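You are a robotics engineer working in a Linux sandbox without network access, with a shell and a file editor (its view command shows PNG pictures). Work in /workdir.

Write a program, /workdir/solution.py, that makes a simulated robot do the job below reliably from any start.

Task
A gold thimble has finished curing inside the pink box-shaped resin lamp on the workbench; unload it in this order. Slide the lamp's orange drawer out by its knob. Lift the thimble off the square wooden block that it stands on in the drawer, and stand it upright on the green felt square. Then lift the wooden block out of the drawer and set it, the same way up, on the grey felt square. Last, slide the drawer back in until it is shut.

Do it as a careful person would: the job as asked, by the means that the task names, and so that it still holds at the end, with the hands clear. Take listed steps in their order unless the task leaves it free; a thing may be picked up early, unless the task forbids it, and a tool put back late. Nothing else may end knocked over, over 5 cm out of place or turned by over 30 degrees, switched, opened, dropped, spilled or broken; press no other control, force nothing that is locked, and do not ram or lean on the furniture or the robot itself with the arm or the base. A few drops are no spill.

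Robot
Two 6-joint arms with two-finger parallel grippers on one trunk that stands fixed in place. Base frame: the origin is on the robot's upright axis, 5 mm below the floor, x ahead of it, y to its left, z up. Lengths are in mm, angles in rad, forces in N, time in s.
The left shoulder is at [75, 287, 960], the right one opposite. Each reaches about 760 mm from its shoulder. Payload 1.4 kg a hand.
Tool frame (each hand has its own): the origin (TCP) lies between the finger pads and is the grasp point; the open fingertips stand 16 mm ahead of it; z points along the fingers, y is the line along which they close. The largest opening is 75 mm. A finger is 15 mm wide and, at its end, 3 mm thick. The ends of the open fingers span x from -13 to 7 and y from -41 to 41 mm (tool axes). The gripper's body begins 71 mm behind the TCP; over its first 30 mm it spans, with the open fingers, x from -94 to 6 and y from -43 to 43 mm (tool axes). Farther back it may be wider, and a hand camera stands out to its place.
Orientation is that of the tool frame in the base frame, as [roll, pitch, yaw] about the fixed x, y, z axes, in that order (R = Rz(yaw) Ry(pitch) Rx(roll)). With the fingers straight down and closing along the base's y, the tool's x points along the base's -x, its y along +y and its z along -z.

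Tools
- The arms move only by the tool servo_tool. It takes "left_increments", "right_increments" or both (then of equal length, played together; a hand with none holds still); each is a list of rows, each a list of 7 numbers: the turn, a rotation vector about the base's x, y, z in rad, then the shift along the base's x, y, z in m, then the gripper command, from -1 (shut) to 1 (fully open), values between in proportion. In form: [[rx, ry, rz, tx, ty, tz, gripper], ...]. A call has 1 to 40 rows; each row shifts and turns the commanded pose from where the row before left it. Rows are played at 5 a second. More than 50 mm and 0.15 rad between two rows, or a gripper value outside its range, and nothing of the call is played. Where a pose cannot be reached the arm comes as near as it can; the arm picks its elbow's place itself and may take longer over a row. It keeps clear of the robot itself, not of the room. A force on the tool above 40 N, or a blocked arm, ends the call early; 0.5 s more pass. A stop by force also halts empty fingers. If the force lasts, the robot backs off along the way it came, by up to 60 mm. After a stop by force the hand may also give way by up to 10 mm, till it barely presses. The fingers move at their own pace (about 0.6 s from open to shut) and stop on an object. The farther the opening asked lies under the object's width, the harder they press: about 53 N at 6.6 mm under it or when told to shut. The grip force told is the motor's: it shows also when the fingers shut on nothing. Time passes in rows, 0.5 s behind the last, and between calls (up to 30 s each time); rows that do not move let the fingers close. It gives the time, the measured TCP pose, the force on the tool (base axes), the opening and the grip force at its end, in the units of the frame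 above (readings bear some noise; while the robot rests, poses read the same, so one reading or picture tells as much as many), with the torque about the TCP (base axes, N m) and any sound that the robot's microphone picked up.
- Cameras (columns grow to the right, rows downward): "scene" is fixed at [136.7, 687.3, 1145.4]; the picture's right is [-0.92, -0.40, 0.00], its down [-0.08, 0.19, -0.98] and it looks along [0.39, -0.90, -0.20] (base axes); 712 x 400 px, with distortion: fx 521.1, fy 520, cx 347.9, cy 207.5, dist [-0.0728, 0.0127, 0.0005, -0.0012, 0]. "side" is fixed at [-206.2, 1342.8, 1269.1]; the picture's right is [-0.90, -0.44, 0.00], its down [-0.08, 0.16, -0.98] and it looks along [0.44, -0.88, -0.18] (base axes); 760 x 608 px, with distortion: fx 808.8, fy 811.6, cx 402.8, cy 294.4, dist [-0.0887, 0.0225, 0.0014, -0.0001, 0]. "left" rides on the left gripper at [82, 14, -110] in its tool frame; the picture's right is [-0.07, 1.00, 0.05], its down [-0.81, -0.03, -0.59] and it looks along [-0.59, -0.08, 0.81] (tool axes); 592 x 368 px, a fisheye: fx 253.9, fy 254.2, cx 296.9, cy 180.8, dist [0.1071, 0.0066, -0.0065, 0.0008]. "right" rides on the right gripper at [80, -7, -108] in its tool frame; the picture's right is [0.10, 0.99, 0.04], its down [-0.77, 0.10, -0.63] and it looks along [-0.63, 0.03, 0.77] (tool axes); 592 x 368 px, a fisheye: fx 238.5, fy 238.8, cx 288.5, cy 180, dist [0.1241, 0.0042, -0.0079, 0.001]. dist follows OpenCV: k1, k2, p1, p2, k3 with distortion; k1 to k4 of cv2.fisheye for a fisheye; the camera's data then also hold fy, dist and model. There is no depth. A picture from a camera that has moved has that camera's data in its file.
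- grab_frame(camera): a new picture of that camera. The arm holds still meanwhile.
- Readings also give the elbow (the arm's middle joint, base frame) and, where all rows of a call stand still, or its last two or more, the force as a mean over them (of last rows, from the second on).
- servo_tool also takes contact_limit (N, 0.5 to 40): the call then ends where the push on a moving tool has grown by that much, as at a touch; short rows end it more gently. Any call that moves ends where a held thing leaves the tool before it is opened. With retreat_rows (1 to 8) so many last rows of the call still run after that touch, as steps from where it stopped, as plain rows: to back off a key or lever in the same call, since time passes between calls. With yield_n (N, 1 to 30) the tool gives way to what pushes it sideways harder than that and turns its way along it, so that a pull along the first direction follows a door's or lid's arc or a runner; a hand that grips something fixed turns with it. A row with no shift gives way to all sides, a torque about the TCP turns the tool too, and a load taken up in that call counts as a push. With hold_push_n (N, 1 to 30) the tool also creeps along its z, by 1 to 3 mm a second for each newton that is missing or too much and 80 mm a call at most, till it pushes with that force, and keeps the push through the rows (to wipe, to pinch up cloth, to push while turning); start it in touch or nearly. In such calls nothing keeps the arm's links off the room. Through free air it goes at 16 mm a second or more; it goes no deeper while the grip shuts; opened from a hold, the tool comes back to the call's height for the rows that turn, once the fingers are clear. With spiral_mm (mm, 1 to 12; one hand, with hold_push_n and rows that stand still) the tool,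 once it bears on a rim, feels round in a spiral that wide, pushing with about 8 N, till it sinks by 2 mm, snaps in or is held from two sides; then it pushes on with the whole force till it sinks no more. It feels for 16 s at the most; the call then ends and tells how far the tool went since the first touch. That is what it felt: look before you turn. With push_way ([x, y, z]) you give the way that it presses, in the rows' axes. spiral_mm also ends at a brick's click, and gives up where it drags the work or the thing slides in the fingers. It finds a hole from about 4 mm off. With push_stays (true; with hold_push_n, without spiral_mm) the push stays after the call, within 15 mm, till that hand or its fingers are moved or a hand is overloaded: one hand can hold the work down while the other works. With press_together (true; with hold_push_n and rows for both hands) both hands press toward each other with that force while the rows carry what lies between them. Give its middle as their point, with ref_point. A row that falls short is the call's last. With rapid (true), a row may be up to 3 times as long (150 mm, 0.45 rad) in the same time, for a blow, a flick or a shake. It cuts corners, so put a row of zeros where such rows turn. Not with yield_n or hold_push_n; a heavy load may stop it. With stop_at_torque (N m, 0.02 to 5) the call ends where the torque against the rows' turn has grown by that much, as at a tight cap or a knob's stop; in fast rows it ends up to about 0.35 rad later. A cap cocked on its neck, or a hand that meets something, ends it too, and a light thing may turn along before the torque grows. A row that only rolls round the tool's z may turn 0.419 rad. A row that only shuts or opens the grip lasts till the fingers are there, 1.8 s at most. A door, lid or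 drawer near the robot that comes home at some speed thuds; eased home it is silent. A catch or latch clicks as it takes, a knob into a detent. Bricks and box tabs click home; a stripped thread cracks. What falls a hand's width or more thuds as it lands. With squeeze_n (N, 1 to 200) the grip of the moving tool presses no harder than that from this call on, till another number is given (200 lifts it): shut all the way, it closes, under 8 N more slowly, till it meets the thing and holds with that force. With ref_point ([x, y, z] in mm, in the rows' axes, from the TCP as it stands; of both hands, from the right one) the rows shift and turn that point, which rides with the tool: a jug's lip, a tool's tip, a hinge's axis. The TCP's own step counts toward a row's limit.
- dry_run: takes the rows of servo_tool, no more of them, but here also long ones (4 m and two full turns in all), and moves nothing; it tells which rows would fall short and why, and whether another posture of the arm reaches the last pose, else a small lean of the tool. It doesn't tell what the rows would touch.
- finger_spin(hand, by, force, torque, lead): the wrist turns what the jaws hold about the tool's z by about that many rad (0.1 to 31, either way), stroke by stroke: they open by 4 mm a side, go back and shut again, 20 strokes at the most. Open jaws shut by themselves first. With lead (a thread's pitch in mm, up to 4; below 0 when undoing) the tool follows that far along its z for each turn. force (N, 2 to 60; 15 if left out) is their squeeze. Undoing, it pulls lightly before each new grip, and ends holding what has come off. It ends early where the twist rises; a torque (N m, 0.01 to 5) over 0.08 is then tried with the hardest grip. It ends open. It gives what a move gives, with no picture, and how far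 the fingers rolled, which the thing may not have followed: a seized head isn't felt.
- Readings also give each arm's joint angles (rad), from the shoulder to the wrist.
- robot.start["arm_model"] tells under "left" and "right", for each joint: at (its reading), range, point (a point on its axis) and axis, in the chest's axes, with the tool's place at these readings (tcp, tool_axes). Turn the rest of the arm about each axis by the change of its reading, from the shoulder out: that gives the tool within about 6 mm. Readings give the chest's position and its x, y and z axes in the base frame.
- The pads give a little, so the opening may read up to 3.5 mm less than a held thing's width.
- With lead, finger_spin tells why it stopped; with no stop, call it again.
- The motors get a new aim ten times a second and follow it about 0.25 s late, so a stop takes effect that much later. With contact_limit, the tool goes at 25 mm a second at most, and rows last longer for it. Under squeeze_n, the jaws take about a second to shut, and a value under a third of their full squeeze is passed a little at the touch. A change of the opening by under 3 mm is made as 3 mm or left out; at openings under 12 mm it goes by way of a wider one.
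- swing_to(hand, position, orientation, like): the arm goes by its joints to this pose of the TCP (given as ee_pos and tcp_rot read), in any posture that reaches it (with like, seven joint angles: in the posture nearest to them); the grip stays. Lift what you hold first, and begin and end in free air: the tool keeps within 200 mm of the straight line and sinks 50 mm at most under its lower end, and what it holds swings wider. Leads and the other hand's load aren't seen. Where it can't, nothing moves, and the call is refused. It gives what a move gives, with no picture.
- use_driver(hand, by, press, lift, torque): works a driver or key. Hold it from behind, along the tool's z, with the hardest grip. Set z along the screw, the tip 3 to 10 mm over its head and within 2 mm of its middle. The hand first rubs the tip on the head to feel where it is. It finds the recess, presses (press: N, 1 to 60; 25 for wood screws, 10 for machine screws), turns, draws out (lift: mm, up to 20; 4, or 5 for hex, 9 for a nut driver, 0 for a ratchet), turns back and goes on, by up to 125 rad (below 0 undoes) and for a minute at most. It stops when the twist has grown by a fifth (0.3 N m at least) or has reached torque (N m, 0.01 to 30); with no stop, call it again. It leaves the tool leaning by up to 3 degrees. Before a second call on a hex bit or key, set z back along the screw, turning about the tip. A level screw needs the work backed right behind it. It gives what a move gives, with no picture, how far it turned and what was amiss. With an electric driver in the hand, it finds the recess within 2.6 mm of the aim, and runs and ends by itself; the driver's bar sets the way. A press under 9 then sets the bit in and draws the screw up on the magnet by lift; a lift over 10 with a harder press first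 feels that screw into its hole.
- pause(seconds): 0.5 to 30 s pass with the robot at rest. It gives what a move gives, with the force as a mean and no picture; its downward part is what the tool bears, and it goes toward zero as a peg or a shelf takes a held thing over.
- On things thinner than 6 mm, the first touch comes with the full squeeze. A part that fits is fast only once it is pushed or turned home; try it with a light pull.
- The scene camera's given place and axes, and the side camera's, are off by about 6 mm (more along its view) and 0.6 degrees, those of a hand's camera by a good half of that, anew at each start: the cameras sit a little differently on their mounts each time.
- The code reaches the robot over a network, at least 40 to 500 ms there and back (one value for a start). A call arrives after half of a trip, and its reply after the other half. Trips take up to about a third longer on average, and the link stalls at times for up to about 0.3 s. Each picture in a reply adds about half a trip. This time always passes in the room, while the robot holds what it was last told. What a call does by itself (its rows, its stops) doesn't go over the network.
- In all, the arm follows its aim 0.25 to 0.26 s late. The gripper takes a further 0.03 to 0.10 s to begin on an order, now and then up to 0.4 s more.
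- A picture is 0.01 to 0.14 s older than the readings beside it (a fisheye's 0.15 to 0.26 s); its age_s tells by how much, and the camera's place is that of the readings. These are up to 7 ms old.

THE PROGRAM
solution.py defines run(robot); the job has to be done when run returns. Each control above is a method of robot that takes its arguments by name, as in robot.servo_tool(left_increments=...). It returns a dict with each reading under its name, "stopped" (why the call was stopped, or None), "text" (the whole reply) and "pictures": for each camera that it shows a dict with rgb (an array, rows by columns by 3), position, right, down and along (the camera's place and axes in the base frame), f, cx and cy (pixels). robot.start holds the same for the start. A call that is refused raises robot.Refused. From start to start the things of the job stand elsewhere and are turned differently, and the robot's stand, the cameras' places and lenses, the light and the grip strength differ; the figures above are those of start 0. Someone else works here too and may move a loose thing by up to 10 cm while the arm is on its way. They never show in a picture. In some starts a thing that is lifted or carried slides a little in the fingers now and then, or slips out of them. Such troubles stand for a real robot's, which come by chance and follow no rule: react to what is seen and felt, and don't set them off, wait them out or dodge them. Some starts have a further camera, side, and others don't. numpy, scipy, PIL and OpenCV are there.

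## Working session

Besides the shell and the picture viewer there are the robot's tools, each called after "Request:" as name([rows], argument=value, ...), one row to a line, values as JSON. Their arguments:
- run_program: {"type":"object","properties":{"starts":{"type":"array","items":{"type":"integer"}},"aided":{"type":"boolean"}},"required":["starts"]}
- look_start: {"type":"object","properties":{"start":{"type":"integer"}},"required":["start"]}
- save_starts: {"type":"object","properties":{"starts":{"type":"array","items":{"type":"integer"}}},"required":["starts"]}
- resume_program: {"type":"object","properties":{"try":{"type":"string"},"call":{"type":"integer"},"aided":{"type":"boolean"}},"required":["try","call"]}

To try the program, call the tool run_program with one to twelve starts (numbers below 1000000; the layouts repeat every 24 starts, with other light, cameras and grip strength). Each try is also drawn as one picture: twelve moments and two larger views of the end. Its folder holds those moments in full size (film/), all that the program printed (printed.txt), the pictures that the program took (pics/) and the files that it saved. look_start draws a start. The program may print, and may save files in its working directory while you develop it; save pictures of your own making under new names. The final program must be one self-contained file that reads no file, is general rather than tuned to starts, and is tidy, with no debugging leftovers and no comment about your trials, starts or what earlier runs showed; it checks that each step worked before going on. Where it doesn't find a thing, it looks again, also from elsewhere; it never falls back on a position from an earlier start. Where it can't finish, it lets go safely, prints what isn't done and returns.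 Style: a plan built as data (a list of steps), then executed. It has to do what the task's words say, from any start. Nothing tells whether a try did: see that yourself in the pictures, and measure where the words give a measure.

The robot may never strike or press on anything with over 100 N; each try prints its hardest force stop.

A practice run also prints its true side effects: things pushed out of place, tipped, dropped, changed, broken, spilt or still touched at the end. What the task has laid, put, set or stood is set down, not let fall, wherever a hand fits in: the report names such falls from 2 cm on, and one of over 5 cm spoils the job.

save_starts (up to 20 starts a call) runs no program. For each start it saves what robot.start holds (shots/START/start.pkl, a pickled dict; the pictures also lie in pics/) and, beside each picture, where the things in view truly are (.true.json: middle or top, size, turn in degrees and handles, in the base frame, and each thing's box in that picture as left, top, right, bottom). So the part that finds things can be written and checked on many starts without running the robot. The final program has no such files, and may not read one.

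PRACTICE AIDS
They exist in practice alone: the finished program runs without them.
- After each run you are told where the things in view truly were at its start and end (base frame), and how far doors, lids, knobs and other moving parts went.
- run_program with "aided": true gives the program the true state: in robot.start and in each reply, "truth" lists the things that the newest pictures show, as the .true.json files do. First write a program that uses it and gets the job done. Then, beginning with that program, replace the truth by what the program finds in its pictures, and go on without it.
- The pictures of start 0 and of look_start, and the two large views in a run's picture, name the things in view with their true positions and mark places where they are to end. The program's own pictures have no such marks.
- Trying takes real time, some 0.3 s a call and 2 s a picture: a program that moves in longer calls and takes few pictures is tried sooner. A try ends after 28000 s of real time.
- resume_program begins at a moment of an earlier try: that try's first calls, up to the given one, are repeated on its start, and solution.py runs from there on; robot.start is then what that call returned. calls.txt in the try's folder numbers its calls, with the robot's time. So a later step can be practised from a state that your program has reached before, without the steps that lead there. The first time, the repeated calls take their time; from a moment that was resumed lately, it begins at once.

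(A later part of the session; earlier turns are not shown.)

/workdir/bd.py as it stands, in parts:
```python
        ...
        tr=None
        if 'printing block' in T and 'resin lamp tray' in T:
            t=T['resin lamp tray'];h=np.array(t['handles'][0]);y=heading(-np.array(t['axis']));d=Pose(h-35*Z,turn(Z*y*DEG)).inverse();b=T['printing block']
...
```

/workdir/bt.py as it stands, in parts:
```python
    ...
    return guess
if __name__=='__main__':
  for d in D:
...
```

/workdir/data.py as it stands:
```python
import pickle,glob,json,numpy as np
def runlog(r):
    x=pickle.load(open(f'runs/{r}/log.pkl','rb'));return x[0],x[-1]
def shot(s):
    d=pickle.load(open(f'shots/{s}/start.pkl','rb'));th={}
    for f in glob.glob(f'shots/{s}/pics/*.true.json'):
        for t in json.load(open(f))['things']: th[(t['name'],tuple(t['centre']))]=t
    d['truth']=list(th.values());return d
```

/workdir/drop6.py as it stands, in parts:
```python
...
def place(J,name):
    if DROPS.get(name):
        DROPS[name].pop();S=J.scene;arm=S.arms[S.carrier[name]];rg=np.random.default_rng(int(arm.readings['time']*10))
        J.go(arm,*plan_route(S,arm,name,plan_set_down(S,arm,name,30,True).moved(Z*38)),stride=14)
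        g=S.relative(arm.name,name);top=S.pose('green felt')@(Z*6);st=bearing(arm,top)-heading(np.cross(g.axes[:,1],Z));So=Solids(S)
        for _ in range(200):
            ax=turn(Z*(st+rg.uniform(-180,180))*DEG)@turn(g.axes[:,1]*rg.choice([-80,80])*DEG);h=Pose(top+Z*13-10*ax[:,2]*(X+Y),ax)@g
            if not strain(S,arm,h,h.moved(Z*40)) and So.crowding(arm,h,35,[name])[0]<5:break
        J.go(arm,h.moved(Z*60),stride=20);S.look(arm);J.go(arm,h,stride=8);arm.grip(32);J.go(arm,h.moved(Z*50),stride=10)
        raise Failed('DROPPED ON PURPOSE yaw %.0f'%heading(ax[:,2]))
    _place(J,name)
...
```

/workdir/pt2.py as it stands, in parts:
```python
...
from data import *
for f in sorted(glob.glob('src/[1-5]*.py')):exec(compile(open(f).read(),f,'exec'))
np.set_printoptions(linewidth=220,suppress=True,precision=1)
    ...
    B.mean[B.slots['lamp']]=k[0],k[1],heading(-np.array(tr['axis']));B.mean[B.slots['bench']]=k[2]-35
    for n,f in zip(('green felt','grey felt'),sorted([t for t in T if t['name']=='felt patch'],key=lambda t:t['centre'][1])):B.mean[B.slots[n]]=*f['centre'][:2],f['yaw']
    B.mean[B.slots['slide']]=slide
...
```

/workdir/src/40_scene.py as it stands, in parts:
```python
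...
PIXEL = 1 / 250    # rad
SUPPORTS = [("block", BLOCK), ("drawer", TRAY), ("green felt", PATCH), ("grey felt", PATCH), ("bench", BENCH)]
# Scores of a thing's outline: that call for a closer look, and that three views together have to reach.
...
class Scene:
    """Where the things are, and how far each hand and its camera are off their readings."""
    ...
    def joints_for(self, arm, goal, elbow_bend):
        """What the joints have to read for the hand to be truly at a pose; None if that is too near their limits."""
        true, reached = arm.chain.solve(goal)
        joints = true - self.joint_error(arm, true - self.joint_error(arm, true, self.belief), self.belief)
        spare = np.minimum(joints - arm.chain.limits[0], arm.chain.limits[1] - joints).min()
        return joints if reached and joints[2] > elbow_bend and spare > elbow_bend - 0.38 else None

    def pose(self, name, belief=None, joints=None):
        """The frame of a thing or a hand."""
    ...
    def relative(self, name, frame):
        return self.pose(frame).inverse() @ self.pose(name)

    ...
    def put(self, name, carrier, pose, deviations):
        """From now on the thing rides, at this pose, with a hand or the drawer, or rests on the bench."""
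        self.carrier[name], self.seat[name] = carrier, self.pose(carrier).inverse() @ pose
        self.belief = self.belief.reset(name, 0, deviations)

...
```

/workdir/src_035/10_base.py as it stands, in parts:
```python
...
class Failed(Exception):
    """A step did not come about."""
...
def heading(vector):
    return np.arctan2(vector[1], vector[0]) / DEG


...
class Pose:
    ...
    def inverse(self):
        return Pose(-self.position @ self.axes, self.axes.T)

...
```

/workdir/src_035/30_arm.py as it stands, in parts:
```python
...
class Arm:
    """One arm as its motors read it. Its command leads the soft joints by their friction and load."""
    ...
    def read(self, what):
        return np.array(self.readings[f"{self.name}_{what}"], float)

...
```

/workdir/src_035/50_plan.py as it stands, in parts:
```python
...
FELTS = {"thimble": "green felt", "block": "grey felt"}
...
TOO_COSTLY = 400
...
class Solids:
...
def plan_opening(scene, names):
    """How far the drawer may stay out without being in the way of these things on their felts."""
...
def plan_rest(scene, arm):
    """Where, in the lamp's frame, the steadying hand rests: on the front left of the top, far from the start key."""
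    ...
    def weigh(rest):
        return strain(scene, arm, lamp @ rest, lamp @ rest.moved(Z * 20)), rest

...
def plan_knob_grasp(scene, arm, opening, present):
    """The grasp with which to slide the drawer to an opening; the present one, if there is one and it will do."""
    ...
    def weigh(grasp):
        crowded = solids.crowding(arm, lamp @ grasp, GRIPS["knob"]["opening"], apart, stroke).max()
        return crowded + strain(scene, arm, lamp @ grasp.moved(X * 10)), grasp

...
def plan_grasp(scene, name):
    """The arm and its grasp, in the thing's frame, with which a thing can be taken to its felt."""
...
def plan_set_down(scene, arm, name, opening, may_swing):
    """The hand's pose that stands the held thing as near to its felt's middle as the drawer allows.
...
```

```bash
cd /workdir && nproc && cat > pt3.py <<'E'
# Monte Carlo of planning feasibility: layouts x joint offsets (x moved felts)
import os;os.environ['OMP_NUM_THREADS']=os.environ['OPENBLAS_NUM_THREADS']='1'
import sys,time
from data import *
from multiprocessing import Pool
for f in sorted(glob.glob(sys.argv[1]+'/[1-5]*.py')):exec(compile(open(f).read(),f,'exec'))
MOVE=len(sys.argv)>2
class R:pass
def cheapest(options,weigh):
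    global COST;least,best=TOO_COSTLY,None
    for cost,*o in sorted(options,key=lambda e:e[0]):
        if cost<least:
            f,out=weigh(*o)
            if cost+f<least:least,best=cost+f,out
    COST=least
    if best is None:raise Failed('x')
    return best
def one(a):
    s,k=a;rg=np.random.default_rng(s*100+k);st=shot(s);r=R();r.start=st;arms={n:Arm(r,n,dict(st)) for n in('left','right')};S=Scene(r,arms);T=st['truth']
    tr=[t for t in T if t['name']=='resin lamp tray'][0];h=tr['handles'][0];B=S.belief
    B.mean[B.slots['lamp']]=h[0],h[1],heading(-np.array(tr['axis']));B.mean[B.slots['bench']]=h[2]-35
    for n,f in zip(('green felt','grey felt'),sorted([t for t in T if t['name']=='felt patch'],key=lambda t:t['centre'][1])):B.mean[B.slots[n]]=*f['centre'][:2],f['yaw']
    for n in arms:B.mean[B.slots[n+' joints']]=rg.normal(size=6)*np.array([1,2.5,2.5,2.5,2.5,3.5])*.7
    d=rg.normal(size=2)*7
    for n in('lamp','green felt','grey felt'):B.mean[B.slots[n][:2]]+=d
    if MOVE:
        for n in('green felt','grey felt'):
            p=B[n][:2].copy()
            while True:
                t=rg.uniform(0,7);B.mean[B.slots[n][:2]]=p+rg.uniform(40,100)*np.r_[np.cos(t),np.sin(t)]
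                if S.relative(n,'lamp').position[0]<-88:break
    B.mean[B.slots['slide']]=plan_opening(S,FELTS)+1;out=[];who=''
    try:
      plan_rest(S,arms['left'])
      for n,w in(('thimble',30),('block',63)):
        a,g=plan_grasp(S,n);out.append(COST);who+=a.name[0];q=S.joints_for(a,S.pose(n)@g,.3);a.joints=lambda q=q:q;S.put(n,a.name,S.pose(n),1)
        p=plan_set_down(S,a,n,w,True)@g.inverse();out.append(COST);S.put(n,'bench',p,1)
      g=None
      for o in(50,0):g=plan_knob_grasp(S,arms['right'],o,g);out.append(COST);S.belief.mean[B.slots['slide']]=o
    except Failed:out.append(400)
    return s,who,out+[0]*(6-len(out))
if __name__=='__main__':
    N=12;res=Pool().map(one,[(s,k) for s in range(24) for k in range(N)],1)
    for s in range(24):
        r=[x for x in res if x[0]==s];c=np.array([x[2] for x in r]);w=[x[1] for x in r]
        if c.max()>(150 if MOVE else 90):print(s,{k:w.count(k) for k in set(w)},'median',np.median(c,0).astype(int),'max',c.max(0).astype(int),'fails',(c>=400).sum(0))
    c=np.array([x[2] for x in res]);print('fails',(c>=400).sum(0),'>150',(c>150).sum(0),'of',len(c))
E
time python pt3.py src
```

```text
2
11 {'rl': 12} median [ 50  15  62   5   9 -14] max [120  15 122   5  25  12] fails [0 0 0 0 0 0]
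14 {'rl': 12} median [ 36   5  81   5   0 -15] max [ 40  10 376  10   3 -15] fails [0 0 0 0 0 0]
22 {'ll': 11, 'l': 1} median [ 42  28  35   0   3 -15] max [ 42 400  40   0   3   0] fails [0 1 0 0 0 0]
fails [0 1 0 0 0 0] >150 [0 1 2 0 0 0] of 288
real	3m36.275s
user	6m44.970s
sys	0m23.104s
```

```bash
cd /workdir && ls && cat build.sh && wc -l src/*.py && cat src/50_plan.py
```

```text
__pycache__
a1.py
a2.py
a3.py
a4.py
a5.py
a6.py
a7.py
a8.py
bd.pkl
bd.py
bt.py
bt2.py
build.sh
cal.py
cam.py
col.py
data.py
dev.py
drop.py
drop2.py
drop3.py
drop4.py
drop5.py
drop6.py
ds.py
ds2.py
e1.py
ed.py
ends.py
exp2.py
explib.py
f.sh
fm.py
fr.py
g.sh
gm.py
gold1.py
h.sh
i.sh
k1.py
k2.py
k3.py
kin.py
lag.py
lag2.py
lag3.py
lag4.pkl
lag4.py
lag5.py
ly.py
m.png
m2.png
marks.py
mk.py
mont.py
off1.py
old
ov
ovl.py
pale.py
pics
plantest.py
pnp.pkl
po.py
po2.py
po3.py
po4.py
po5.py
pt2.py
pt3.py
reach.py
replay.py
rp2.py
rt.py
rt2.py
runs
sg.py
sh2.py
shots
show.py
shp.py
sl.py
solution.py
src
src_012
src_015
src_019
src_022
src_023
src_025
src_030
src_033
src_035
st.py
start0
summ.py
t1.py
tr.py
v.sh
zoom.py
#!/bin/sh
cd /workdir
if [ "$1" = dev ]; then cat src/*.py ovl.py dev.py $2 > solution.py; else cat src/*.py > solution.py; fi
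python -m py_compile solution.py && wc -l solution.py
  103 src/10_base.py
   52 src/15_shapes.py
  173 src/20_picture.py
  120 src/30_arm.py
  356 src/40_scene.py
  227 src/50_plan.py
  428 src/60_job.py
 1459 total
# ---------------------------------------------------------------- choosing hand poses

FELTS = {"thimble": "green felt", "block": "grey felt"}
# For each thing: the opening to come with, the grip in N, and the widths at which the fingers may stop on it.
GRIPS = {
    "thimble": dict(opening=40, squeeze=20, widths=(7, 25)),
    "block": dict(opening=WIDE_OPEN, squeeze=30, widths=(43, 56)),
    "knob": dict(opening=40, squeeze=35, widths=(16, 25)),
}
HALF_OUT, JUST_OUT, FULLY_OUT = 50, 88, 100
ALOFT = 82    # height over the bench at which a carried thing clears the drawer's front
# Boxes to keep out of, each with the frame that it is given in, and the points that have to keep out of them.
KNOB_ROOM = (KNOB - (6, 32, 14), KNOB + (20, 32, 10))
LEFT_OF_LAMP, RIGHT_OF_LAMP = ([-45, 170, 0], [200, 400, 150]), ([-10, -400, 0], [200, -125, 70])
SOLIDS = [("lamp", HOUSING), ("lamp", LEFT_OF_LAMP), ("lamp", RIGHT_OF_LAMP), ("bench", BENCH),
          ("drawer", FRONT_PLATE), ("drawer", KNOB_ROOM), ("drawer", TRAY),
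          ("thimble", ([-9, -9, 0], [9, 9, 23])), ("block", BLOCK)]
HULLS = {"thimble": lathe([(10, 2), (9, 10), (7, 20)], 12),
         "block": np.mgrid[-25:26:10, -25:26:10, 2:25:22].reshape(3, -1).T}
FINGER_END = np.linspace([(-7, 0, 15), (6, 0, 16)], [(-7, 2.6, 15), (6, 2.6, 16)], 3, axis=1)
FINGER_ROOT = np.linspace([(-85, 0, -66), (6, 0, -66)], [(-85, 20, -66), (6, 22, -66)], 3, axis=1)
FINGER_SKIN = np.linspace(np.linspace(*FINGER_END, 7), np.linspace(*FINGER_ROOT, 7), 14).reshape(-1, 3)
GRIPPER_BODY = np.mgrid[-94:7:20, -43:44:43, -101:-70:30].reshape(3, -1).T
CAMERA_RADIUS = 20
CLUTTER_HEIGHT = 9
TOO_COSTLY = 400


def tightness(room):
    return 2 * (6 - room).clip(0) ** 2


class Solids:
    """Boxes to keep clear of: the known things, the fingers' room at the knob, and the bench beside the lamp."""

    def __init__(self, scene):
        self.boxes = [(name, scene.pose(name).inverse(), low, high) for name, (low, high) in SOLIDS]
        self.bench = scene.belief["bench"][0]

    def room(self, points, shifts, apart):
        """For each shift of a set of points, its distance to the nearest solid except those named."""
        nearest = np.full(len(shifts), np.inf)
        for name, inverse, low, high in self.boxes:
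            if name not in apart:
                local = inverse @ (shifts[:, None] + points)
                outside = np.maximum(low - local, local - high)
                distances = np.linalg.norm(outside.clip(0), axis=2) + outside.max(2).clip(max=0)
                nearest = np.minimum(nearest, distances.min(1))
        return nearest

    def crowding(self, arm, pose, opening, apart, shifts=np.zeros((1, 3))):
        """For each shift of a hand, the cost of its fingers, body and camera coming near to other things."""
        finger, camera = FINGER_SKIN + Y * opening / 2, pose @ [arm.camera_place]
        rooms = [self.room(pose @ np.vstack([finger, finger * (1, -1, 1)]), shifts, apart + ["bench"]),
                 self.room(pose @ GRIPPER_BODY, shifts, apart) - 7,
                 self.room(camera, shifts, apart) - CAMERA_RADIUS,
                 (camera + shifts)[:, 2] - self.bench - CLUTTER_HEIGHT - CAMERA_RADIUS]
        return sum(map(tightness, rooms))


def cheapest(options, weigh):
    """The outcome of the best of (cost, ...) options; `weigh` gives an option's further cost and its outcome."""
    least, best = TOO_COSTLY, None
    for cost, *option in sorted(options, key=lambda entry: entry[0]):
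        if cost < least:
            further, outcome = weigh(*option)
            if cost + further < least:
                least, best = cost + further, outcome
    if best is None:
        raise Failed("no hand can get there")
    return best


def strain(scene, arm, *poses):
    """A cost that rules out poses which an arm does not reach with ease."""
    return TOO_COSTLY * any(scene.joints_for(arm, pose, elbow_bend=0.52) is None for pose in poses)


def bearing(arm, position):
    return heading(position - arm.shoulder)


def fingertips_at(position, axes):
    return Pose(position - axes @ FINGERTIP, axes)


def stand_off(pose, back, up):
    """A hand's pose drawn back and up, without moving along the line on which the fingers close."""
    ahead = unit(np.cross(pose.axes[:, 1], Z))
    return pose.moved(np.cross(ahead, pose.axes[:, 1]) * up - ahead * back)


def plan_opening(scene, names):
    """How far the drawer may stay out without being in the way of these things on their felts."""
    opening = FULLY_OUT
    for name, (low, high) in product(names, (FRONT_PLATE, KNOB_ROOM)):
        ahead, aside, _ = scene.relative(FELTS[name], "lamp").position
        radius = HULLS[name][:, 0].max() - 2
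        if abs(aside) < high[1] + radius:
            opening = min(opening, low[0] - ahead - radius)
    return max(opening, JUST_OUT)


def plan_rest(scene, arm):
    """Where, in the lamp's frame, the steadying hand rests: on the front left of the top, far from the start key."""
    lamp, spot = scene.pose("lamp"), np.array([55, 40, HOUSING[1][2]])
    yaw = min(-28, bearing(arm, lamp @ spot) - heading(lamp.axes[:, 0]))

    def weigh(rest):
        return strain(scene, arm, lamp @ rest, lamp @ rest.moved(Z * 20)), rest

    return cheapest([(pitch, fingertips_at(spot, hand_axes(pitch, yaw))) for pitch in range(42, 88, 3)], weigh)


def knob_holds():
    """Ways to take the knob, rolled away from the steadying hand, as (cost, hand pose in the drawer's frame)."""
    for pitch, roll, yaw in product(range(37, 78, 3), (28, 36, 46), range(-16, 25, 8)):
        axes = turn(Z * yaw * DEG) @ turn(X * roll * DEG) @ hand_axes(pitch, 0)
        yield abs(pitch - 46) + abs(roll - 36) / 3 + abs(yaw), Pose(KNOB - 6 * axes[:, 2], axes)


def plan_knob_grasp(scene, arm, opening, present):
    """The grasp with which to slide the drawer to an opening; the present one, if there is one and it will do."""
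    lamp, solids = scene.pose("lamp"), Solids(scene)
    stroke = -np.outer(np.linspace(min(scene.slide, opening) - 6, max(scene.slide, opening), 8), lamp.axes[:, 0])
    apart = ["drawer"] + [name for name in scene.carrier if scene.carrier[name] == "drawer"]

    def weigh(grasp):
        crowded = solids.crowding(arm, lamp @ grasp, GRIPS["knob"]["opening"], apart, stroke).max()
        return crowded + strain(scene, arm, lamp @ grasp.moved(X * 10)), grasp

    return cheapest([*knob_holds(), *[(-15, present)] * bool(present)], weigh)


def holds(name, thing, straight):
    """Ways to take a thing, as (cost, hand pose), for an arm that comes from this direction."""
    if name == "block":
        facing = heading(thing.axes[:, 0])
        for quarter, skew, short, pitch in product(range(4), (0, 6, 12), (0, 5, 10), range(18, 64, 3)):
            swing = (facing + 90 * quarter - straight + 180) % 360 - 180
            yaw = straight + swing - skew * np.sign(swing)
            tips = thing.position + turn(Z * yaw * DEG) @ (4 - short, 0, 12)
            if abs(swing) < 70:
                yield abs(pitch - 36) + skew + short / 2 + abs(swing) / 10, fingertips_at(tips, hand_axes(pitch, yaw))
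    elif not lying(thing):
        for swing, pitch in product(range(-45, 46, 15), range(18, 64, 3)):
            tips = thing.position + turn(Z * (straight + swing) * DEG) @ ((pitch - 43) / 4, 0, 4.5)
            yield abs(pitch - 36) + abs(swing) / 5, fingertips_at(tips, hand_axes(pitch, straight + swing))
    else:
        for sense, roll, pitch in product((1, -1), (0, -16, 16), range(-36, 57, 4)):
            axes = turn(thing.axes[:, 2] * roll * DEG) @ hand_axes(pitch, heading(sense * thing.axes[:, 2]))
            depth = (7 - 6.5 * abs(np.sin(pitch * DEG))) / np.cos(pitch * DEG)
            too_flat = abs(pitch + sense * LYING_TILT - 8) - 42
            cost = too_flat if too_flat < 30 else 60 + abs(pitch - 30) / 4
            yield cost + abs(roll), Pose(thing @ (Z * 12) + axes[:, 2] * (depth - FINGERTIP[2]), axes)


def plan_grasp(scene, name):
    """The arm and its grasp, in the thing's frame, with which a thing can be taken to its felt."""
    thing, target, solids = scene.pose(name), scene.pose(FELTS[name]).position, Solids(scene)
    apart = [name] + ["block"] * bool(thing.position[2] > scene.pose("block").position[2] + 20)

    def weigh(arm, grasp):
        cost = (strain(scene, arm, grasp, grasp.moved(Z * 40))
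                or solids.crowding(arm, grasp, GRIPS[name]["opening"], apart)[0])
        return cost, (arm, thing.inverse() @ grasp)

    arms = [arm for arm in scene.arms.values()
            if not strain(scene, arm, fingertips_at(target + Z * 30, hand_axes(52, bearing(arm, target))))]
    return cheapest([(cost + np.linalg.norm(target - arm.shoulder) / 20, arm, grasp) for arm in arms
                     for cost, grasp in holds(name, thing, bearing(arm, thing.position))], weigh)


def plan_set_down(scene, arm, name, opening, may_swing):
    """The hand's pose that stands the held thing as near to its felt's middle as the drawer allows.

    A thimble that was taken lying and cannot be turned upright is laid down so that the next grasp can do it.
    """
    top, solids = scene.pose(FELTS[name]) @ (Z * PATCH[1][2]), Solids(scene)
    grasp = scene.relative(arm.name, name)
    straight = bearing(arm, top) - heading(np.cross(grasp.axes[:, 1], Z))
    shifts = lathe([(radius, 0) for radius in range(0, 31, 3)], 16)[15:]

    def weigh(swing, lean):
        axes = turn(Z * (straight + swing) * DEG) @ turn(grasp.axes[:, 1] * lean * DEG)
        stand = Pose(top + Z * 9 * abs(np.sin(lean * DEG)) - 10 * axes[:, 2] * (X + Y), axes)
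        if strain(scene, arm, stand @ grasp, stand.moved(Z * 30) @ grasp):
            return TOO_COSTLY, None
        costs = (np.linalg.norm(shifts, axis=1) + solids.crowding(arm, stand @ grasp, opening, [name], shifts)
                 + tightness(solids.room(stand @ HULLS[name], shifts, [name, "bench"])))
        still_to_do = (100 + 40 * axes[:, 2] @ unit(top - arm.shoulder)) * (abs(lean) == LYING_TILT)
        return costs.min() + still_to_do, stand.moved(shifts[costs.argmin()]) @ grasp

    leans = [*range(-30, 31, 5), LYING_TILT, -LYING_TILT] if name == "thimble" else [0, 5, 10]
    present = (heading(np.cross(scene.pose(arm.name).axes[:, 1], Z)) - bearing(arm, top) + 180) % 360 - 180
    return cheapest([(abs(swing) / 10 + (swing / 30) ** 2 + abs(lean), swing, lean)
                     for swing, lean in product(range(-135, 136, 15) if may_swing else [present], leans)], weigh)


def plan_route(scene, arm, name, goal):
    """Hand poses that take the held thing up to a goal no higher than need be: round the drawer's front, or over it.

    Where there is little room at the goal, they end above it.
    """
    start, solids, lamp = scene.pose(arm.name), Solids(scene), scene.pose("lamp")
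    held = scene.relative(name, arm.name)

    def height(pose):
        return (pose @ held @ SHAPES[name].points)[:, 2].min() - solids.bench

    def aloft(pose):
        return pose.moved(Z * (ALOFT - height(pose)))

    def clear(pose):
        return (solids.room(pose @ held @ HULLS[name], np.zeros((1, 3)), [name])[0] > 11
                and solids.crowding(arm, pose, arm.read("grip_width"), [name])[0] < 10)

    routes = [[goal]]
    if height(start) < FRONT_PLATE[1][2]:
        outward = lamp.axes[:, 1] * np.sign((lamp.inverse() @ goal.position)[1])
        routes += [[start.moved(outward * aside - lamp.axes[:, 0] * back) for back in backs] + [goal.moved(outward * 8)]
                   for aside, backs in product((118, 130, 110), ((8,), (8, 70)))]
    routes += [[aloft(start), aloft(start.toward(goal, share)), goal] for share in (0.6, 0.8)]
    return next((route for route in routes if all(map(clear, path([start, *route], 12)[1:]))),
                [aloft(start), aloft(goal)])
```

```bash
cd /workdir && cat src/60_job.py; cat pt3.py; cat ed.py
```

```text
# ---------------------------------------------------------------- the steps

# Places for the left hand to look from, mirrored for the right: position, pitch, yaw.
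LOOKOUTS = [((380, 240, 1050), 30, -35), ((400, 200, 1050), 45, -20), ((330, 170, 1050), 18, -10)]
OUT_OF_THE_WAY = ((370, 390, 1050), 25, 10)
SAFE_HEIGHT, VIEW_HEIGHT = 135, 170    # over the bench: of the hands, of a searching camera
STEADY_FORCE = 18                      # N
BENDING = [0.5, 1, 1, 3, 2, 1]         # degrees by which a load may put the joints off their readings
LIFT = 34                              # mm by which a thing is raised off its place
SHUT = 1.5                             # mm of opening under which the drawer counts as shut
ATTEMPTS = 6


class Job:
    """The steps of the job. Each checks its outcome and raises Failed if it did not come about."""

    def __init__(self, robot):
        readings = dict(robot.start)
        self.left, self.right = Arm(robot, "left", readings), Arm(robot, "right", readings)
        self.scene = Scene(robot, {"left": self.left, "right": self.right})
        self.rested_at, self.taken_at = None, {}

    # moving

    def hand(self, arm):
        return self.scene.pose(arm.name)

    def joints_near(self, arm, goal):
        """Joint readings for a pose, with the fingers raised as far as it takes to reach there."""
        hinge = unit(np.cross(goal.position - arm.shoulder, Z))
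        for lean in range(0, 51, 2):
            leaning = Pose(goal.position, turn(hinge * lean * DEG) @ goal.axes)
            joints = self.scene.joints_for(arm, leaning, elbow_bend=0.42)
            if joints is not None:
                return joints
        raise Failed(f"the {arm.name} hand cannot reach there")

    def go(self, arm, *goals, stride=25):
        arm.move([self.joints_near(arm, goal) for goal in goals], stride)

    def settle(self, arm, goal):
        """Go the last millimetres, and again if the joints stick short of the pose or slip past it."""
        self.go(arm, goal, stride=4)
        for beyond in (0, 6):
            miss = goal.position - self.hand(arm).position
            if np.linalg.norm(miss) > 3:
                self.go(arm, goal.moved(miss.clip(-beyond, beyond)), stride=4)

    def park(self, arm, place=LOOKOUTS[0]):
        """Raise a hand clear of everything and take it to one of its waiting places."""
        (x, y, z), pitch, yaw = place
        start, goal = self.hand(arm), Pose((x, y * arm.side, z), hand_axes(pitch, yaw * arm.side))
        rise = max(0, self.scene.belief["bench"][0] + SAFE_HEIGHT - start.position[2])
        if arm.name not in self.scene.carrier.values():
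            arm.asked_opening = WIDE_OPEN
        self.go(arm, start.moved(Z * rise - X * rise / 4), goal, stride=30)
        arm.trim(self.joints_near(arm, goal))

    def approach(self, arm, name, goal, standoffs):
        """Come up to a pose in a thing's frame, looking again from each stand-off (back, up)."""
        scene = self.scene
        for back, up in standoffs:
            for _ in range(3):
                aim = scene.pose(name) @ goal
                self.go(arm, stand_off(aim, back, up), stride=20)
                self.see(arm, name, "drawer", "lamp", FELTS.get(name))
                if name in FELTS and name not in scene.found:
                    raise Failed(f"the {name} has not been seen yet")
                if np.linalg.norm((scene.pose(name) @ goal).position - aim.position) < 25:
                    break
                if (back, up) != standoffs[0]:
                    raise Failed(f"the {name} has moved")
        aim, start = scene.pose(name) @ goal, self.hand(arm)
        self.go(arm, aim.toward(start, min(0.5, 8 / np.linalg.norm(aim.position - start.position))), stride=7)
        scene.look(arm)
        if np.linalg.norm((scene.pose(name) @ goal).position - self.hand(arm).position) > 20:
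            raise Failed(f"the hand did not get to the {name}")
        self.settle(arm, scene.pose(name) @ goal)

    def holding(self, arm, name):
        low, high = GRIPS[name]["widths"]
        return low < arm.read("grip_width") < high

    def check_hold(self, arm, name):
        if not self.holding(arm, name):
            raise Failed(f"the {name} is not between the fingers")

    def close_on(self, arm, name):
        arm.grip(0, squeeze_n=GRIPS[name]["squeeze"])
        if abs(arm.read("grip_width") - NEST_RIM_WIDTH) < 5:
            arm.grip(WIDE_OPEN)
            self.settle(arm, self.hand(arm).moved(Z * 8))
            arm.grip(0)
        self.check_hold(arm, name)

    # looking

    def see(self, arm, *names):
        """Take a picture, which has to show at least one of these things."""
        if self.scene.look(arm).sighted.isdisjoint(names):
            raise Failed(f"the {names[0]} is not to be seen")

    def survey(self, *needed):
        """Look from the free hands, from one place after another, till these things have been seen."""
        missing = set(needed)
        for lookout in LOOKOUTS:
            for arm in (self.left, self.right):
                if arm.name not in self.scene.carrier.values():
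                    self.park(arm, lookout)
                    missing -= self.scene.look(arm).sighted
                    if lookout is not LOOKOUTS[0]:
                        self.park(arm)
            if not missing:
                return
        raise Failed("not found: " + ", ".join(sorted(missing)))

    def nearer_arm(self, spot):
        return min(self.scene.arms.values(), key=lambda arm: np.linalg.norm(spot - arm.shoulder))

    def look_down(self, arm, spot, swing):
        """Look at a spot from as low over it as there is room for the hand and a clear view for its camera."""
        scene, solids, outward = self.scene, Solids(self.scene), (spot - arm.shoulder) * (X + Y)
        foot = arm.shoulder * (X + Y) + unit(outward) * np.clip(np.linalg.norm(outward) - 20, 280, 560)
        axes = hand_axes(15, heading(outward) + swing)
        for height in solids.bench + np.arange(90, 170, 10):
            pose = scene.pose(arm.name, joints=self.joints_near(arm, Pose(foot + Z * height, axes)))
            crowded = solids.crowding(arm, pose.moved(-10 * Z), 100, [])[0]
            if not crowded and (pose @ arm.camera_place)[2] > solids.bench + VIEW_HEIGHT:
                break
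        self.go(arm, pose)
        return scene.look(arm)

    def examine(self, name, spot):
        """Look round a spot from three sides; if the thing shows from all of them, note how it lies."""
        scene, arm, aim, views, votes = self.scene, self.nearer_arm(spot), spot, [], []
        for swing, radius in ((0, 50), (-40, 15), (40, 15)):
            views.append(self.look_down(arm, aim, swing))
            scores, poses = zip(*views[-1].guesses(name, aim, radius))
            if max(scores) < GLIMPSED[name]:
                break
            votes.append(scores)
            aim = poses[np.argmax(scores)].position
        self.park(arm)
        if len(votes) < 3:
            return False
        score, pose = common_block(views, spot) if name == "block" else likeliest(zip(np.mean(votes, 0), poses))
        if score < FOUND[name]:
            return False
        scene.put(name, scene.landing(name, pose.position, -Z, 0)[1], pose, [5, 5, 2, 2, 2, 10])
        scene.found.add(name)
        scene.lost.discard(name)
        return True

    def search(self, name):
        """Find a lost thing: where it was last, or else wherever the lookouts show something like it."""
        self.scene.lost.add(name)
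        last = self.scene.pose(name).position
        if self.examine(name, last):
            return
        for lookout, arm in product(LOOKOUTS, (self.left, self.right)):
            self.park(arm, lookout)
            score, pose = likeliest(self.scene.look(arm).guesses(name, last, 130))
            self.park(arm)
            if score > GLIMPSED[name] and self.examine(name, pose.position):
                return
        raise Failed(f"the {name} is not to be found")

    # the drawer

    def steady_lamp(self):
        """Hold the lamp down with the left hand, since it stands loose."""
        scene, arm = self.scene, self.left
        arm.asked_opening = 0
        self.approach(arm, "lamp", plan_rest(scene, arm), [(80, 45), (10, 16)])
        height = arm.pose().position[2]
        arm.press(-Z * 2)
        if arm.pose().position[2] < height - 12:
            raise Failed("the hand does not rest on the lamp")
        arm.press(-Z * STEADY_FORCE)
        scene.loosen("left joints", BENDING)
        scene.look(arm)
        self.rested_at = scene.relative(arm.name, "lamp").position

    def take_knob(self, opening, present):
        """Get a grasp on the knob that suits the way to this opening."""
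        arm, grasp = self.right, plan_knob_grasp(self.scene, self.right, opening, present)
        if grasp is not present:
            if present:
                self.let_go(arm)
            arm.asked_opening = GRIPS["knob"]["opening"]
            self.approach(arm, "drawer", grasp, [(60, 60), (22, 22)])
            self.close_on(arm, "knob")
        return grasp

    def stroke(self, length, stride):
        """Draw the held knob out by about this much; gives how far the drawer is seen to have gone."""
        scene, arm = self.scene, self.right
        slide, hand, lamp = scene.slide, self.hand(arm), scene.pose("lamp")
        arm.play([arm.command.moved(-length * lamp.axes[:, 0])], stride)
        drawn = (hand.position - self.hand(arm).position) @ lamp.axes[:, 0]
        scene.belief = scene.belief.reset("slide", slide + drawn, abs(drawn) / 2 + 1)
        scene.loosen("lamp", [abs(drawn) / 2, 3, 2])
        self.see(arm, "drawer")
        scene.look(self.left)
        self.check_hold(arm, "knob")
        if np.linalg.norm(scene.relative(self.left.name, "lamp").position - self.rested_at) > 20:
            raise Failed("the lamp goes along with the drawer")
        return np.sign(length) * (scene.slide - slide)

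    def slide_to(self, opening):
        """Slide the drawer to an opening, or to its outer stop if that comes a little sooner."""
        sense = np.sign(opening - self.scene.slide)
        for longest in [25] + [40] * 9:
            way = sense * (opening - self.scene.slide)
            if way < 2:
                return
            gone = self.stroke(sense * np.clip(way if way < 22 else way - 10, 4, longest), stride=6)
            if sense > 0 and self.scene.slide > opening - (12 if gone < 2 else 3):
                return
        raise Failed("the drawer does not slide")

    def ease_home(self):
        """Push the drawer in, slowly at the end, till it goes no farther."""
        self.slide_to(min(6, self.scene.slide))
        for _ in range(4):
            gone = self.stroke(-4 - max(self.scene.slide, 0), stride=0.6)
            if self.scene.slide < -0.5 or gone < 0.7 and self.scene.slide < SHUT:
                return

    def slide_drawer(self, *openings):
        """Take the knob and slide the drawer to these openings while the other hand steadies the lamp."""
        scene, arm, grasp = self.scene, self.right, None
        self.steady_lamp()
        for opening in openings:
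            grasp = self.take_knob(opening, grasp)
            if opening > 0:
                self.slide_to(opening)
            else:
                self.ease_home()
        self.let_go(arm)
        self.park(arm)
        self.let_go(self.left)
        scene.loosen("slide", 4)
        scene.loosen("lamp", [4, 3, 1])
        scene.look(self.left)
        self.park(self.left)
        scene.look(self.left)

    def open_drawer(self):
        self.slide_drawer(FULLY_OUT, plan_opening(self.scene, FELTS))
        if self.scene.slide < JUST_OUT - 6:
            raise Failed("the drawer is not out")

    def shut_drawer(self):
        self.slide_drawer(min(HALF_OUT, self.scene.slide), 0)
        if self.scene.slide > SHUT:
            raise Failed("the drawer is not shut")

    # the thimble and the block

    def grasp(self, name):
        """Close a hand on a thing. For one that lies on its side, the fingertips go right down to its support."""
        scene = self.scene
        arm, grasp = plan_grasp(scene, name)
        self.park(self.right if arm is self.left else self.left, OUT_OF_THE_WAY)
        arm.asked_opening = GRIPS[name]["opening"]
        height = (scene.pose(name) @ grasp).position[2] - scene.belief["bench"][0]
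        self.go(arm, stand_off(scene.pose(name) @ grasp, 40, SAFE_HEIGHT + 10 - height))
        self.approach(arm, name, grasp, [(40, 75), (10, 36)])
        if lying(scene.pose(name)):
            self.go(arm, self.hand(arm).moved(-Z * 5), stride=2)
        self.close_on(arm, name)
        return arm

    def pick(self, name):
        """Grasp a thing and lift it. One that cannot be grasped has to be looked for anew."""
        scene = self.scene
        try:
            arm = self.grasp(name)
        except Failed:
            scene.lost.add(name)
            raise
        scene.put(name, arm.name, scene.pose(name), [2, 2, 2, 4, 4, 4])
        self.taken_at[name] = self.hand(arm)
        self.go(arm, self.hand(arm).moved(Z * LIFT), stride=10)
        self.check_hold(arm, name)
        scene.look(arm)

    def place(self, name):
        """Carry the held thing to its felt, set it down there and draw the hand back."""
        scene, felt = self.scene, FELTS[name]
        arm = scene.arms[scene.carrier[name]]
        opening = min(WIDE_OPEN, arm.read("grip_width") + 14)
        for up, from_afar in ((LIFT + 4, True), (25, False), (-3, False)):
            aim, goal = scene.pose(felt).position, plan_set_down(scene, arm, name, opening, from_afar).moved(Z * up)
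            if from_afar:
                self.go(arm, *plan_route(scene, arm, name, goal), stride=14)
            else:
                self.go(arm, goal, stride=6)
            self.check_hold(arm, name)
            if felt not in scene.look(arm).sighted and up > 0:
                self.survey(felt)
            if np.linalg.norm(scene.pose(felt).position - aim) > 15:
                raise Failed(f"the {felt} has moved")
        arm.grip(opening)
        pose = scene.pose(name)
        scene.put(name, "bench", Pose(pose.position, turn(Z * heading(pose.axes[:, 0]) * DEG)), [4, 4, 2, 2, 2, 4])
        self.go(arm, self.hand(arm).moved(Z * 40 - X * 8), stride=8)
        if not (scene.look(arm).shows_upright(name) and self.on_felt(name)):
            scene.lost.add(name)
        self.park(arm)
        scene.look(arm)

    def on_felt(self, name):
        pose = self.scene.relative(name, FELTS[name])
        return abs(pose.position[:2]).max() < 32 and pose.position[2] < 14 and pose.axes[2, 2] > np.cos(15 * DEG)

    def transfer(self, name):
        """Take a thing from wherever it is to its felt."""
        scene = self.scene
        if name in scene.lost:
            self.search(name)
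        if scene.carrier[name] not in scene.arms:
            opening = plan_opening(scene, [name])
            if scene.slide > opening + 6 or scene.carrier[name] == "drawer" and scene.slide < JUST_OUT - 8:
                self.slide_drawer(opening)
            self.pick(name)
        self.place(name)
        if name in scene.lost:
            self.search(name)
        if not self.on_felt(name):
            raise Failed(f"the {name} does not stand on the {FELTS[name]}")

    def centre(self, name):
        """If the open drawer kept a thing off its felt's middle, push the drawer half in and move the thing there."""
        scene = self.scene
        if name in scene.lost or np.linalg.norm(scene.relative(name, FELTS[name]).position - Z * PATCH[1][2]) > 15:
            if scene.slide > HALF_OUT + 10:
                self.slide_drawer(HALF_OUT)
            self.transfer(name)

    def confirm(self, name):
        """See that a thing still stands on its felt, and put it back if not."""
        scene = self.scene
        if scene.carrier[name] not in scene.arms:
            arm = self.nearer_arm(scene.pose(name).position)
            upright = self.look_down(arm, scene.pose(name).position, 0).shows_upright(name)
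            self.park(arm)
            if not (upright and self.on_felt(name)):
                self.search(name)
        if not self.on_felt(name):
            self.transfer(name)

    def confirm_way_up(self):
        """See that the block's top, which bears stains of resin, is still its top."""
        scene = self.scene
        arm = self.nearer_arm(scene.pose("block").position)
        view = self.look_down(arm, scene.pose("block").position, 0)
        self.park(arm)
        top = view.camera(scene.belief).inverse() @ scene.pose("block") @ Pose(Z * BLOCK[1][2])
        if "block" not in view.sighted or not view.picture.stained(top):
            raise Failed("the block's stained face is not seen on top")

    # after trouble

    def let_go(self, arm):
        """Take a hand off whatever it presses on or grips."""
        if arm.resting_joints is not None:
            arm.press(np.zeros(3))
            self.scene.loosen(f"{arm.name} joints", BENDING)
        elif arm.asked_opening == 0:
            arm.grip(arm.read("grip_width") + 19)
        self.go(arm, stand_off(self.hand(arm), 15, 35), stride=10)

    def withdraw(self, arm, keep):
        """Get a hand clear. What it still holds is kept aloft, or else put back where it was taken."""
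        scene = self.scene
        for name in [name for name in scene.carrier if scene.carrier[name] == arm.name]:
            arm.grip(0)
            if self.holding(arm, name):
                rise = scene.belief["bench"][0] + ALOFT - scene.pose(name).position[2]
                self.go(arm, self.hand(arm).moved(Z * rise), stride=10)
                if keep:
                    return
                self.go(arm, self.taken_at[name].moved(Z * 70), self.taken_at[name], stride=8)
            scene.put(name, "bench", scene.pose(name), 1)
            scene.lost.add(name)
        if self.hand(arm).position[2] < scene.belief["bench"][0] + SAFE_HEIGHT:
            self.let_go(arm)
        self.park(arm)
        scene.loosen("slide", 5)
        scene.look(arm)


PLAN = [
    ("find the lamp and the felts", Job.survey, ("drawer", "green felt", "grey felt")),
    ("slide the drawer out", Job.open_drawer, ()),
    ("stand the thimble on the green felt", Job.transfer, ("thimble",)),
    ("set the block on the grey felt", Job.transfer, ("block",)),
    ("see that the block does not overhang its felt", Job.centre, ("block",)),
    ("slide the drawer shut", Job.shut_drawer, ()),
    ("see that the thimble still stands on its felt", Job.confirm, ("thimble",)),
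    ("see that the block is still on its felt", Job.confirm, ("block",)),
    ("see that the block is the same way up", Job.confirm_way_up, ()),
]


def succeeds(robot, words, step, *arguments):
    try:
        step(*arguments)
    except (Failed, robot.Refused) as trouble:
        print(f"Trouble with '{words}': {trouble}")
        return False
    return True


def run(robot):
    job = Job(robot)
    for index, (words, step, arguments) in enumerate(PLAN):
        for attempt in range(1, ATTEMPTS + 1):
            if succeeds(robot, words, step, job, *arguments):
                print(f"Done: {words}")
                break
            for arm in (job.right, job.left):
                succeeds(robot, f"get the {arm.name} hand clear", job.withdraw, arm, attempt < ATTEMPTS)
        else:
            print("Not done: " + "; ".join(entry[0] for entry in PLAN[index:]))
            return
# Monte Carlo of planning feasibility: layouts x joint offsets (x moved felts)
import os;os.environ['OMP_NUM_THREADS']=os.environ['OPENBLAS_NUM_THREADS']='1'
import sys,time
from data import *
from multiprocessing import Pool
for f in sorted(glob.glob(sys.argv[1]+'/[1-5]*.py')):exec(compile(open(f).read(),f,'exec'))
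MOVE=len(sys.argv)>2
class R:pass
def cheapest(options,weigh):
    global COST;least,best=TOO_COSTLY,None
    for cost,*o in sorted(options,key=lambda e:e[0]):
        if cost<least:
            f,out=weigh(*o)
            if cost+f<least:least,best=cost+f,out
    COST=least
    if best is None:raise Failed('x')
    return best
def one(a):
    s,k=a;rg=np.random.default_rng(s*100+k);st=shot(s);r=R();r.start=st;arms={n:Arm(r,n,dict(st)) for n in('left','right')};S=Scene(r,arms);T=st['truth']
    tr=[t for t in T if t['name']=='resin lamp tray'][0];h=tr['handles'][0];B=S.belief
    B.mean[B.slots['lamp']]=h[0],h[1],heading(-np.array(tr['axis']));B.mean[B.slots['bench']]=h[2]-35
    for n,f in zip(('green felt','grey felt'),sorted([t for t in T if t['name']=='felt patch'],key=lambda t:t['centre'][1])):B.mean[B.slots[n]]=*f['centre'][:2],f['yaw']
    for n in arms:B.mean[B.slots[n+' joints']]=rg.normal(size=6)*np.array([1,2.5,2.5,2.5,2.5,3.5])*.7
    d=rg.normal(size=2)*7
    for n in('lamp','green felt','grey felt'):B.mean[B.slots[n][:2]]+=d
    if MOVE:
        for n in('green felt','grey felt'):
            p=B[n][:2].copy()
            while True:
                t=rg.uniform(0,7);B.mean[B.slots[n][:2]]=p+rg.uniform(40,100)*np.r_[np.cos(t),np.sin(t)]
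                if S.relative(n,'lamp').position[0]<-88:break
    B.mean[B.slots['slide']]=plan_opening(S,FELTS)+1;out=[];who=''
    try:
      plan_rest(S,arms['left'])
      for n,w in(('thimble',30),('block',63)):
        a,g=plan_grasp(S,n);out.append(COST);who+=a.name[0];q=S.joints_for(a,S.pose(n)@g,.3);a.joints=lambda q=q:q;S.put(n,a.name,S.pose(n),1)
        p=plan_set_down(S,a,n,w,True)@g.inverse();out.append(COST);S.put(n,'bench',p,1)
      g=None
      for o in(50,0):g=plan_knob_grasp(S,arms['right'],o,g);out.append(COST);S.belief.mean[B.slots['slide']]=o
    except Failed:out.append(400)
    return s,who,out+[0]*(6-len(out))
if __name__=='__main__':
    N=12;res=Pool().map(one,[(s,k) for s in range(24) for k in range(N)],1)
    for s in range(24):
        r=[x for x in res if x[0]==s];c=np.array([x[2] for x in r]);w=[x[1] for x in r]
        if c.max()>(150 if MOVE else 90):print(s,{k:w.count(k) for k in set(w)},'median',np.median(c,0).astype(int),'max',c.max(0).astype(int),'fails',(c>=400).sum(0))
    c=np.array([x[2] for x in res]);print('fails',(c>=400).sum(0),'>150',(c>150).sum(0),'of',len(c))
def sub(f,a,b):
    import glob
    f=glob.glob(f'src/{f}*')[0] if f.isdigit() else f
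    s=open(f).read();assert s.count(a)==1,(f,s.count(a),a);open(f,'w').write(s.replace(a,b))
def cut(f,a,b,new):
    import glob;f=glob.glob(f'src/{f}*')[0];s=open(f).read();i=s.index(a);j=s.index(b,i) if b else len(s);open(f,'w').write(s[:i]+new+s[j:])
```

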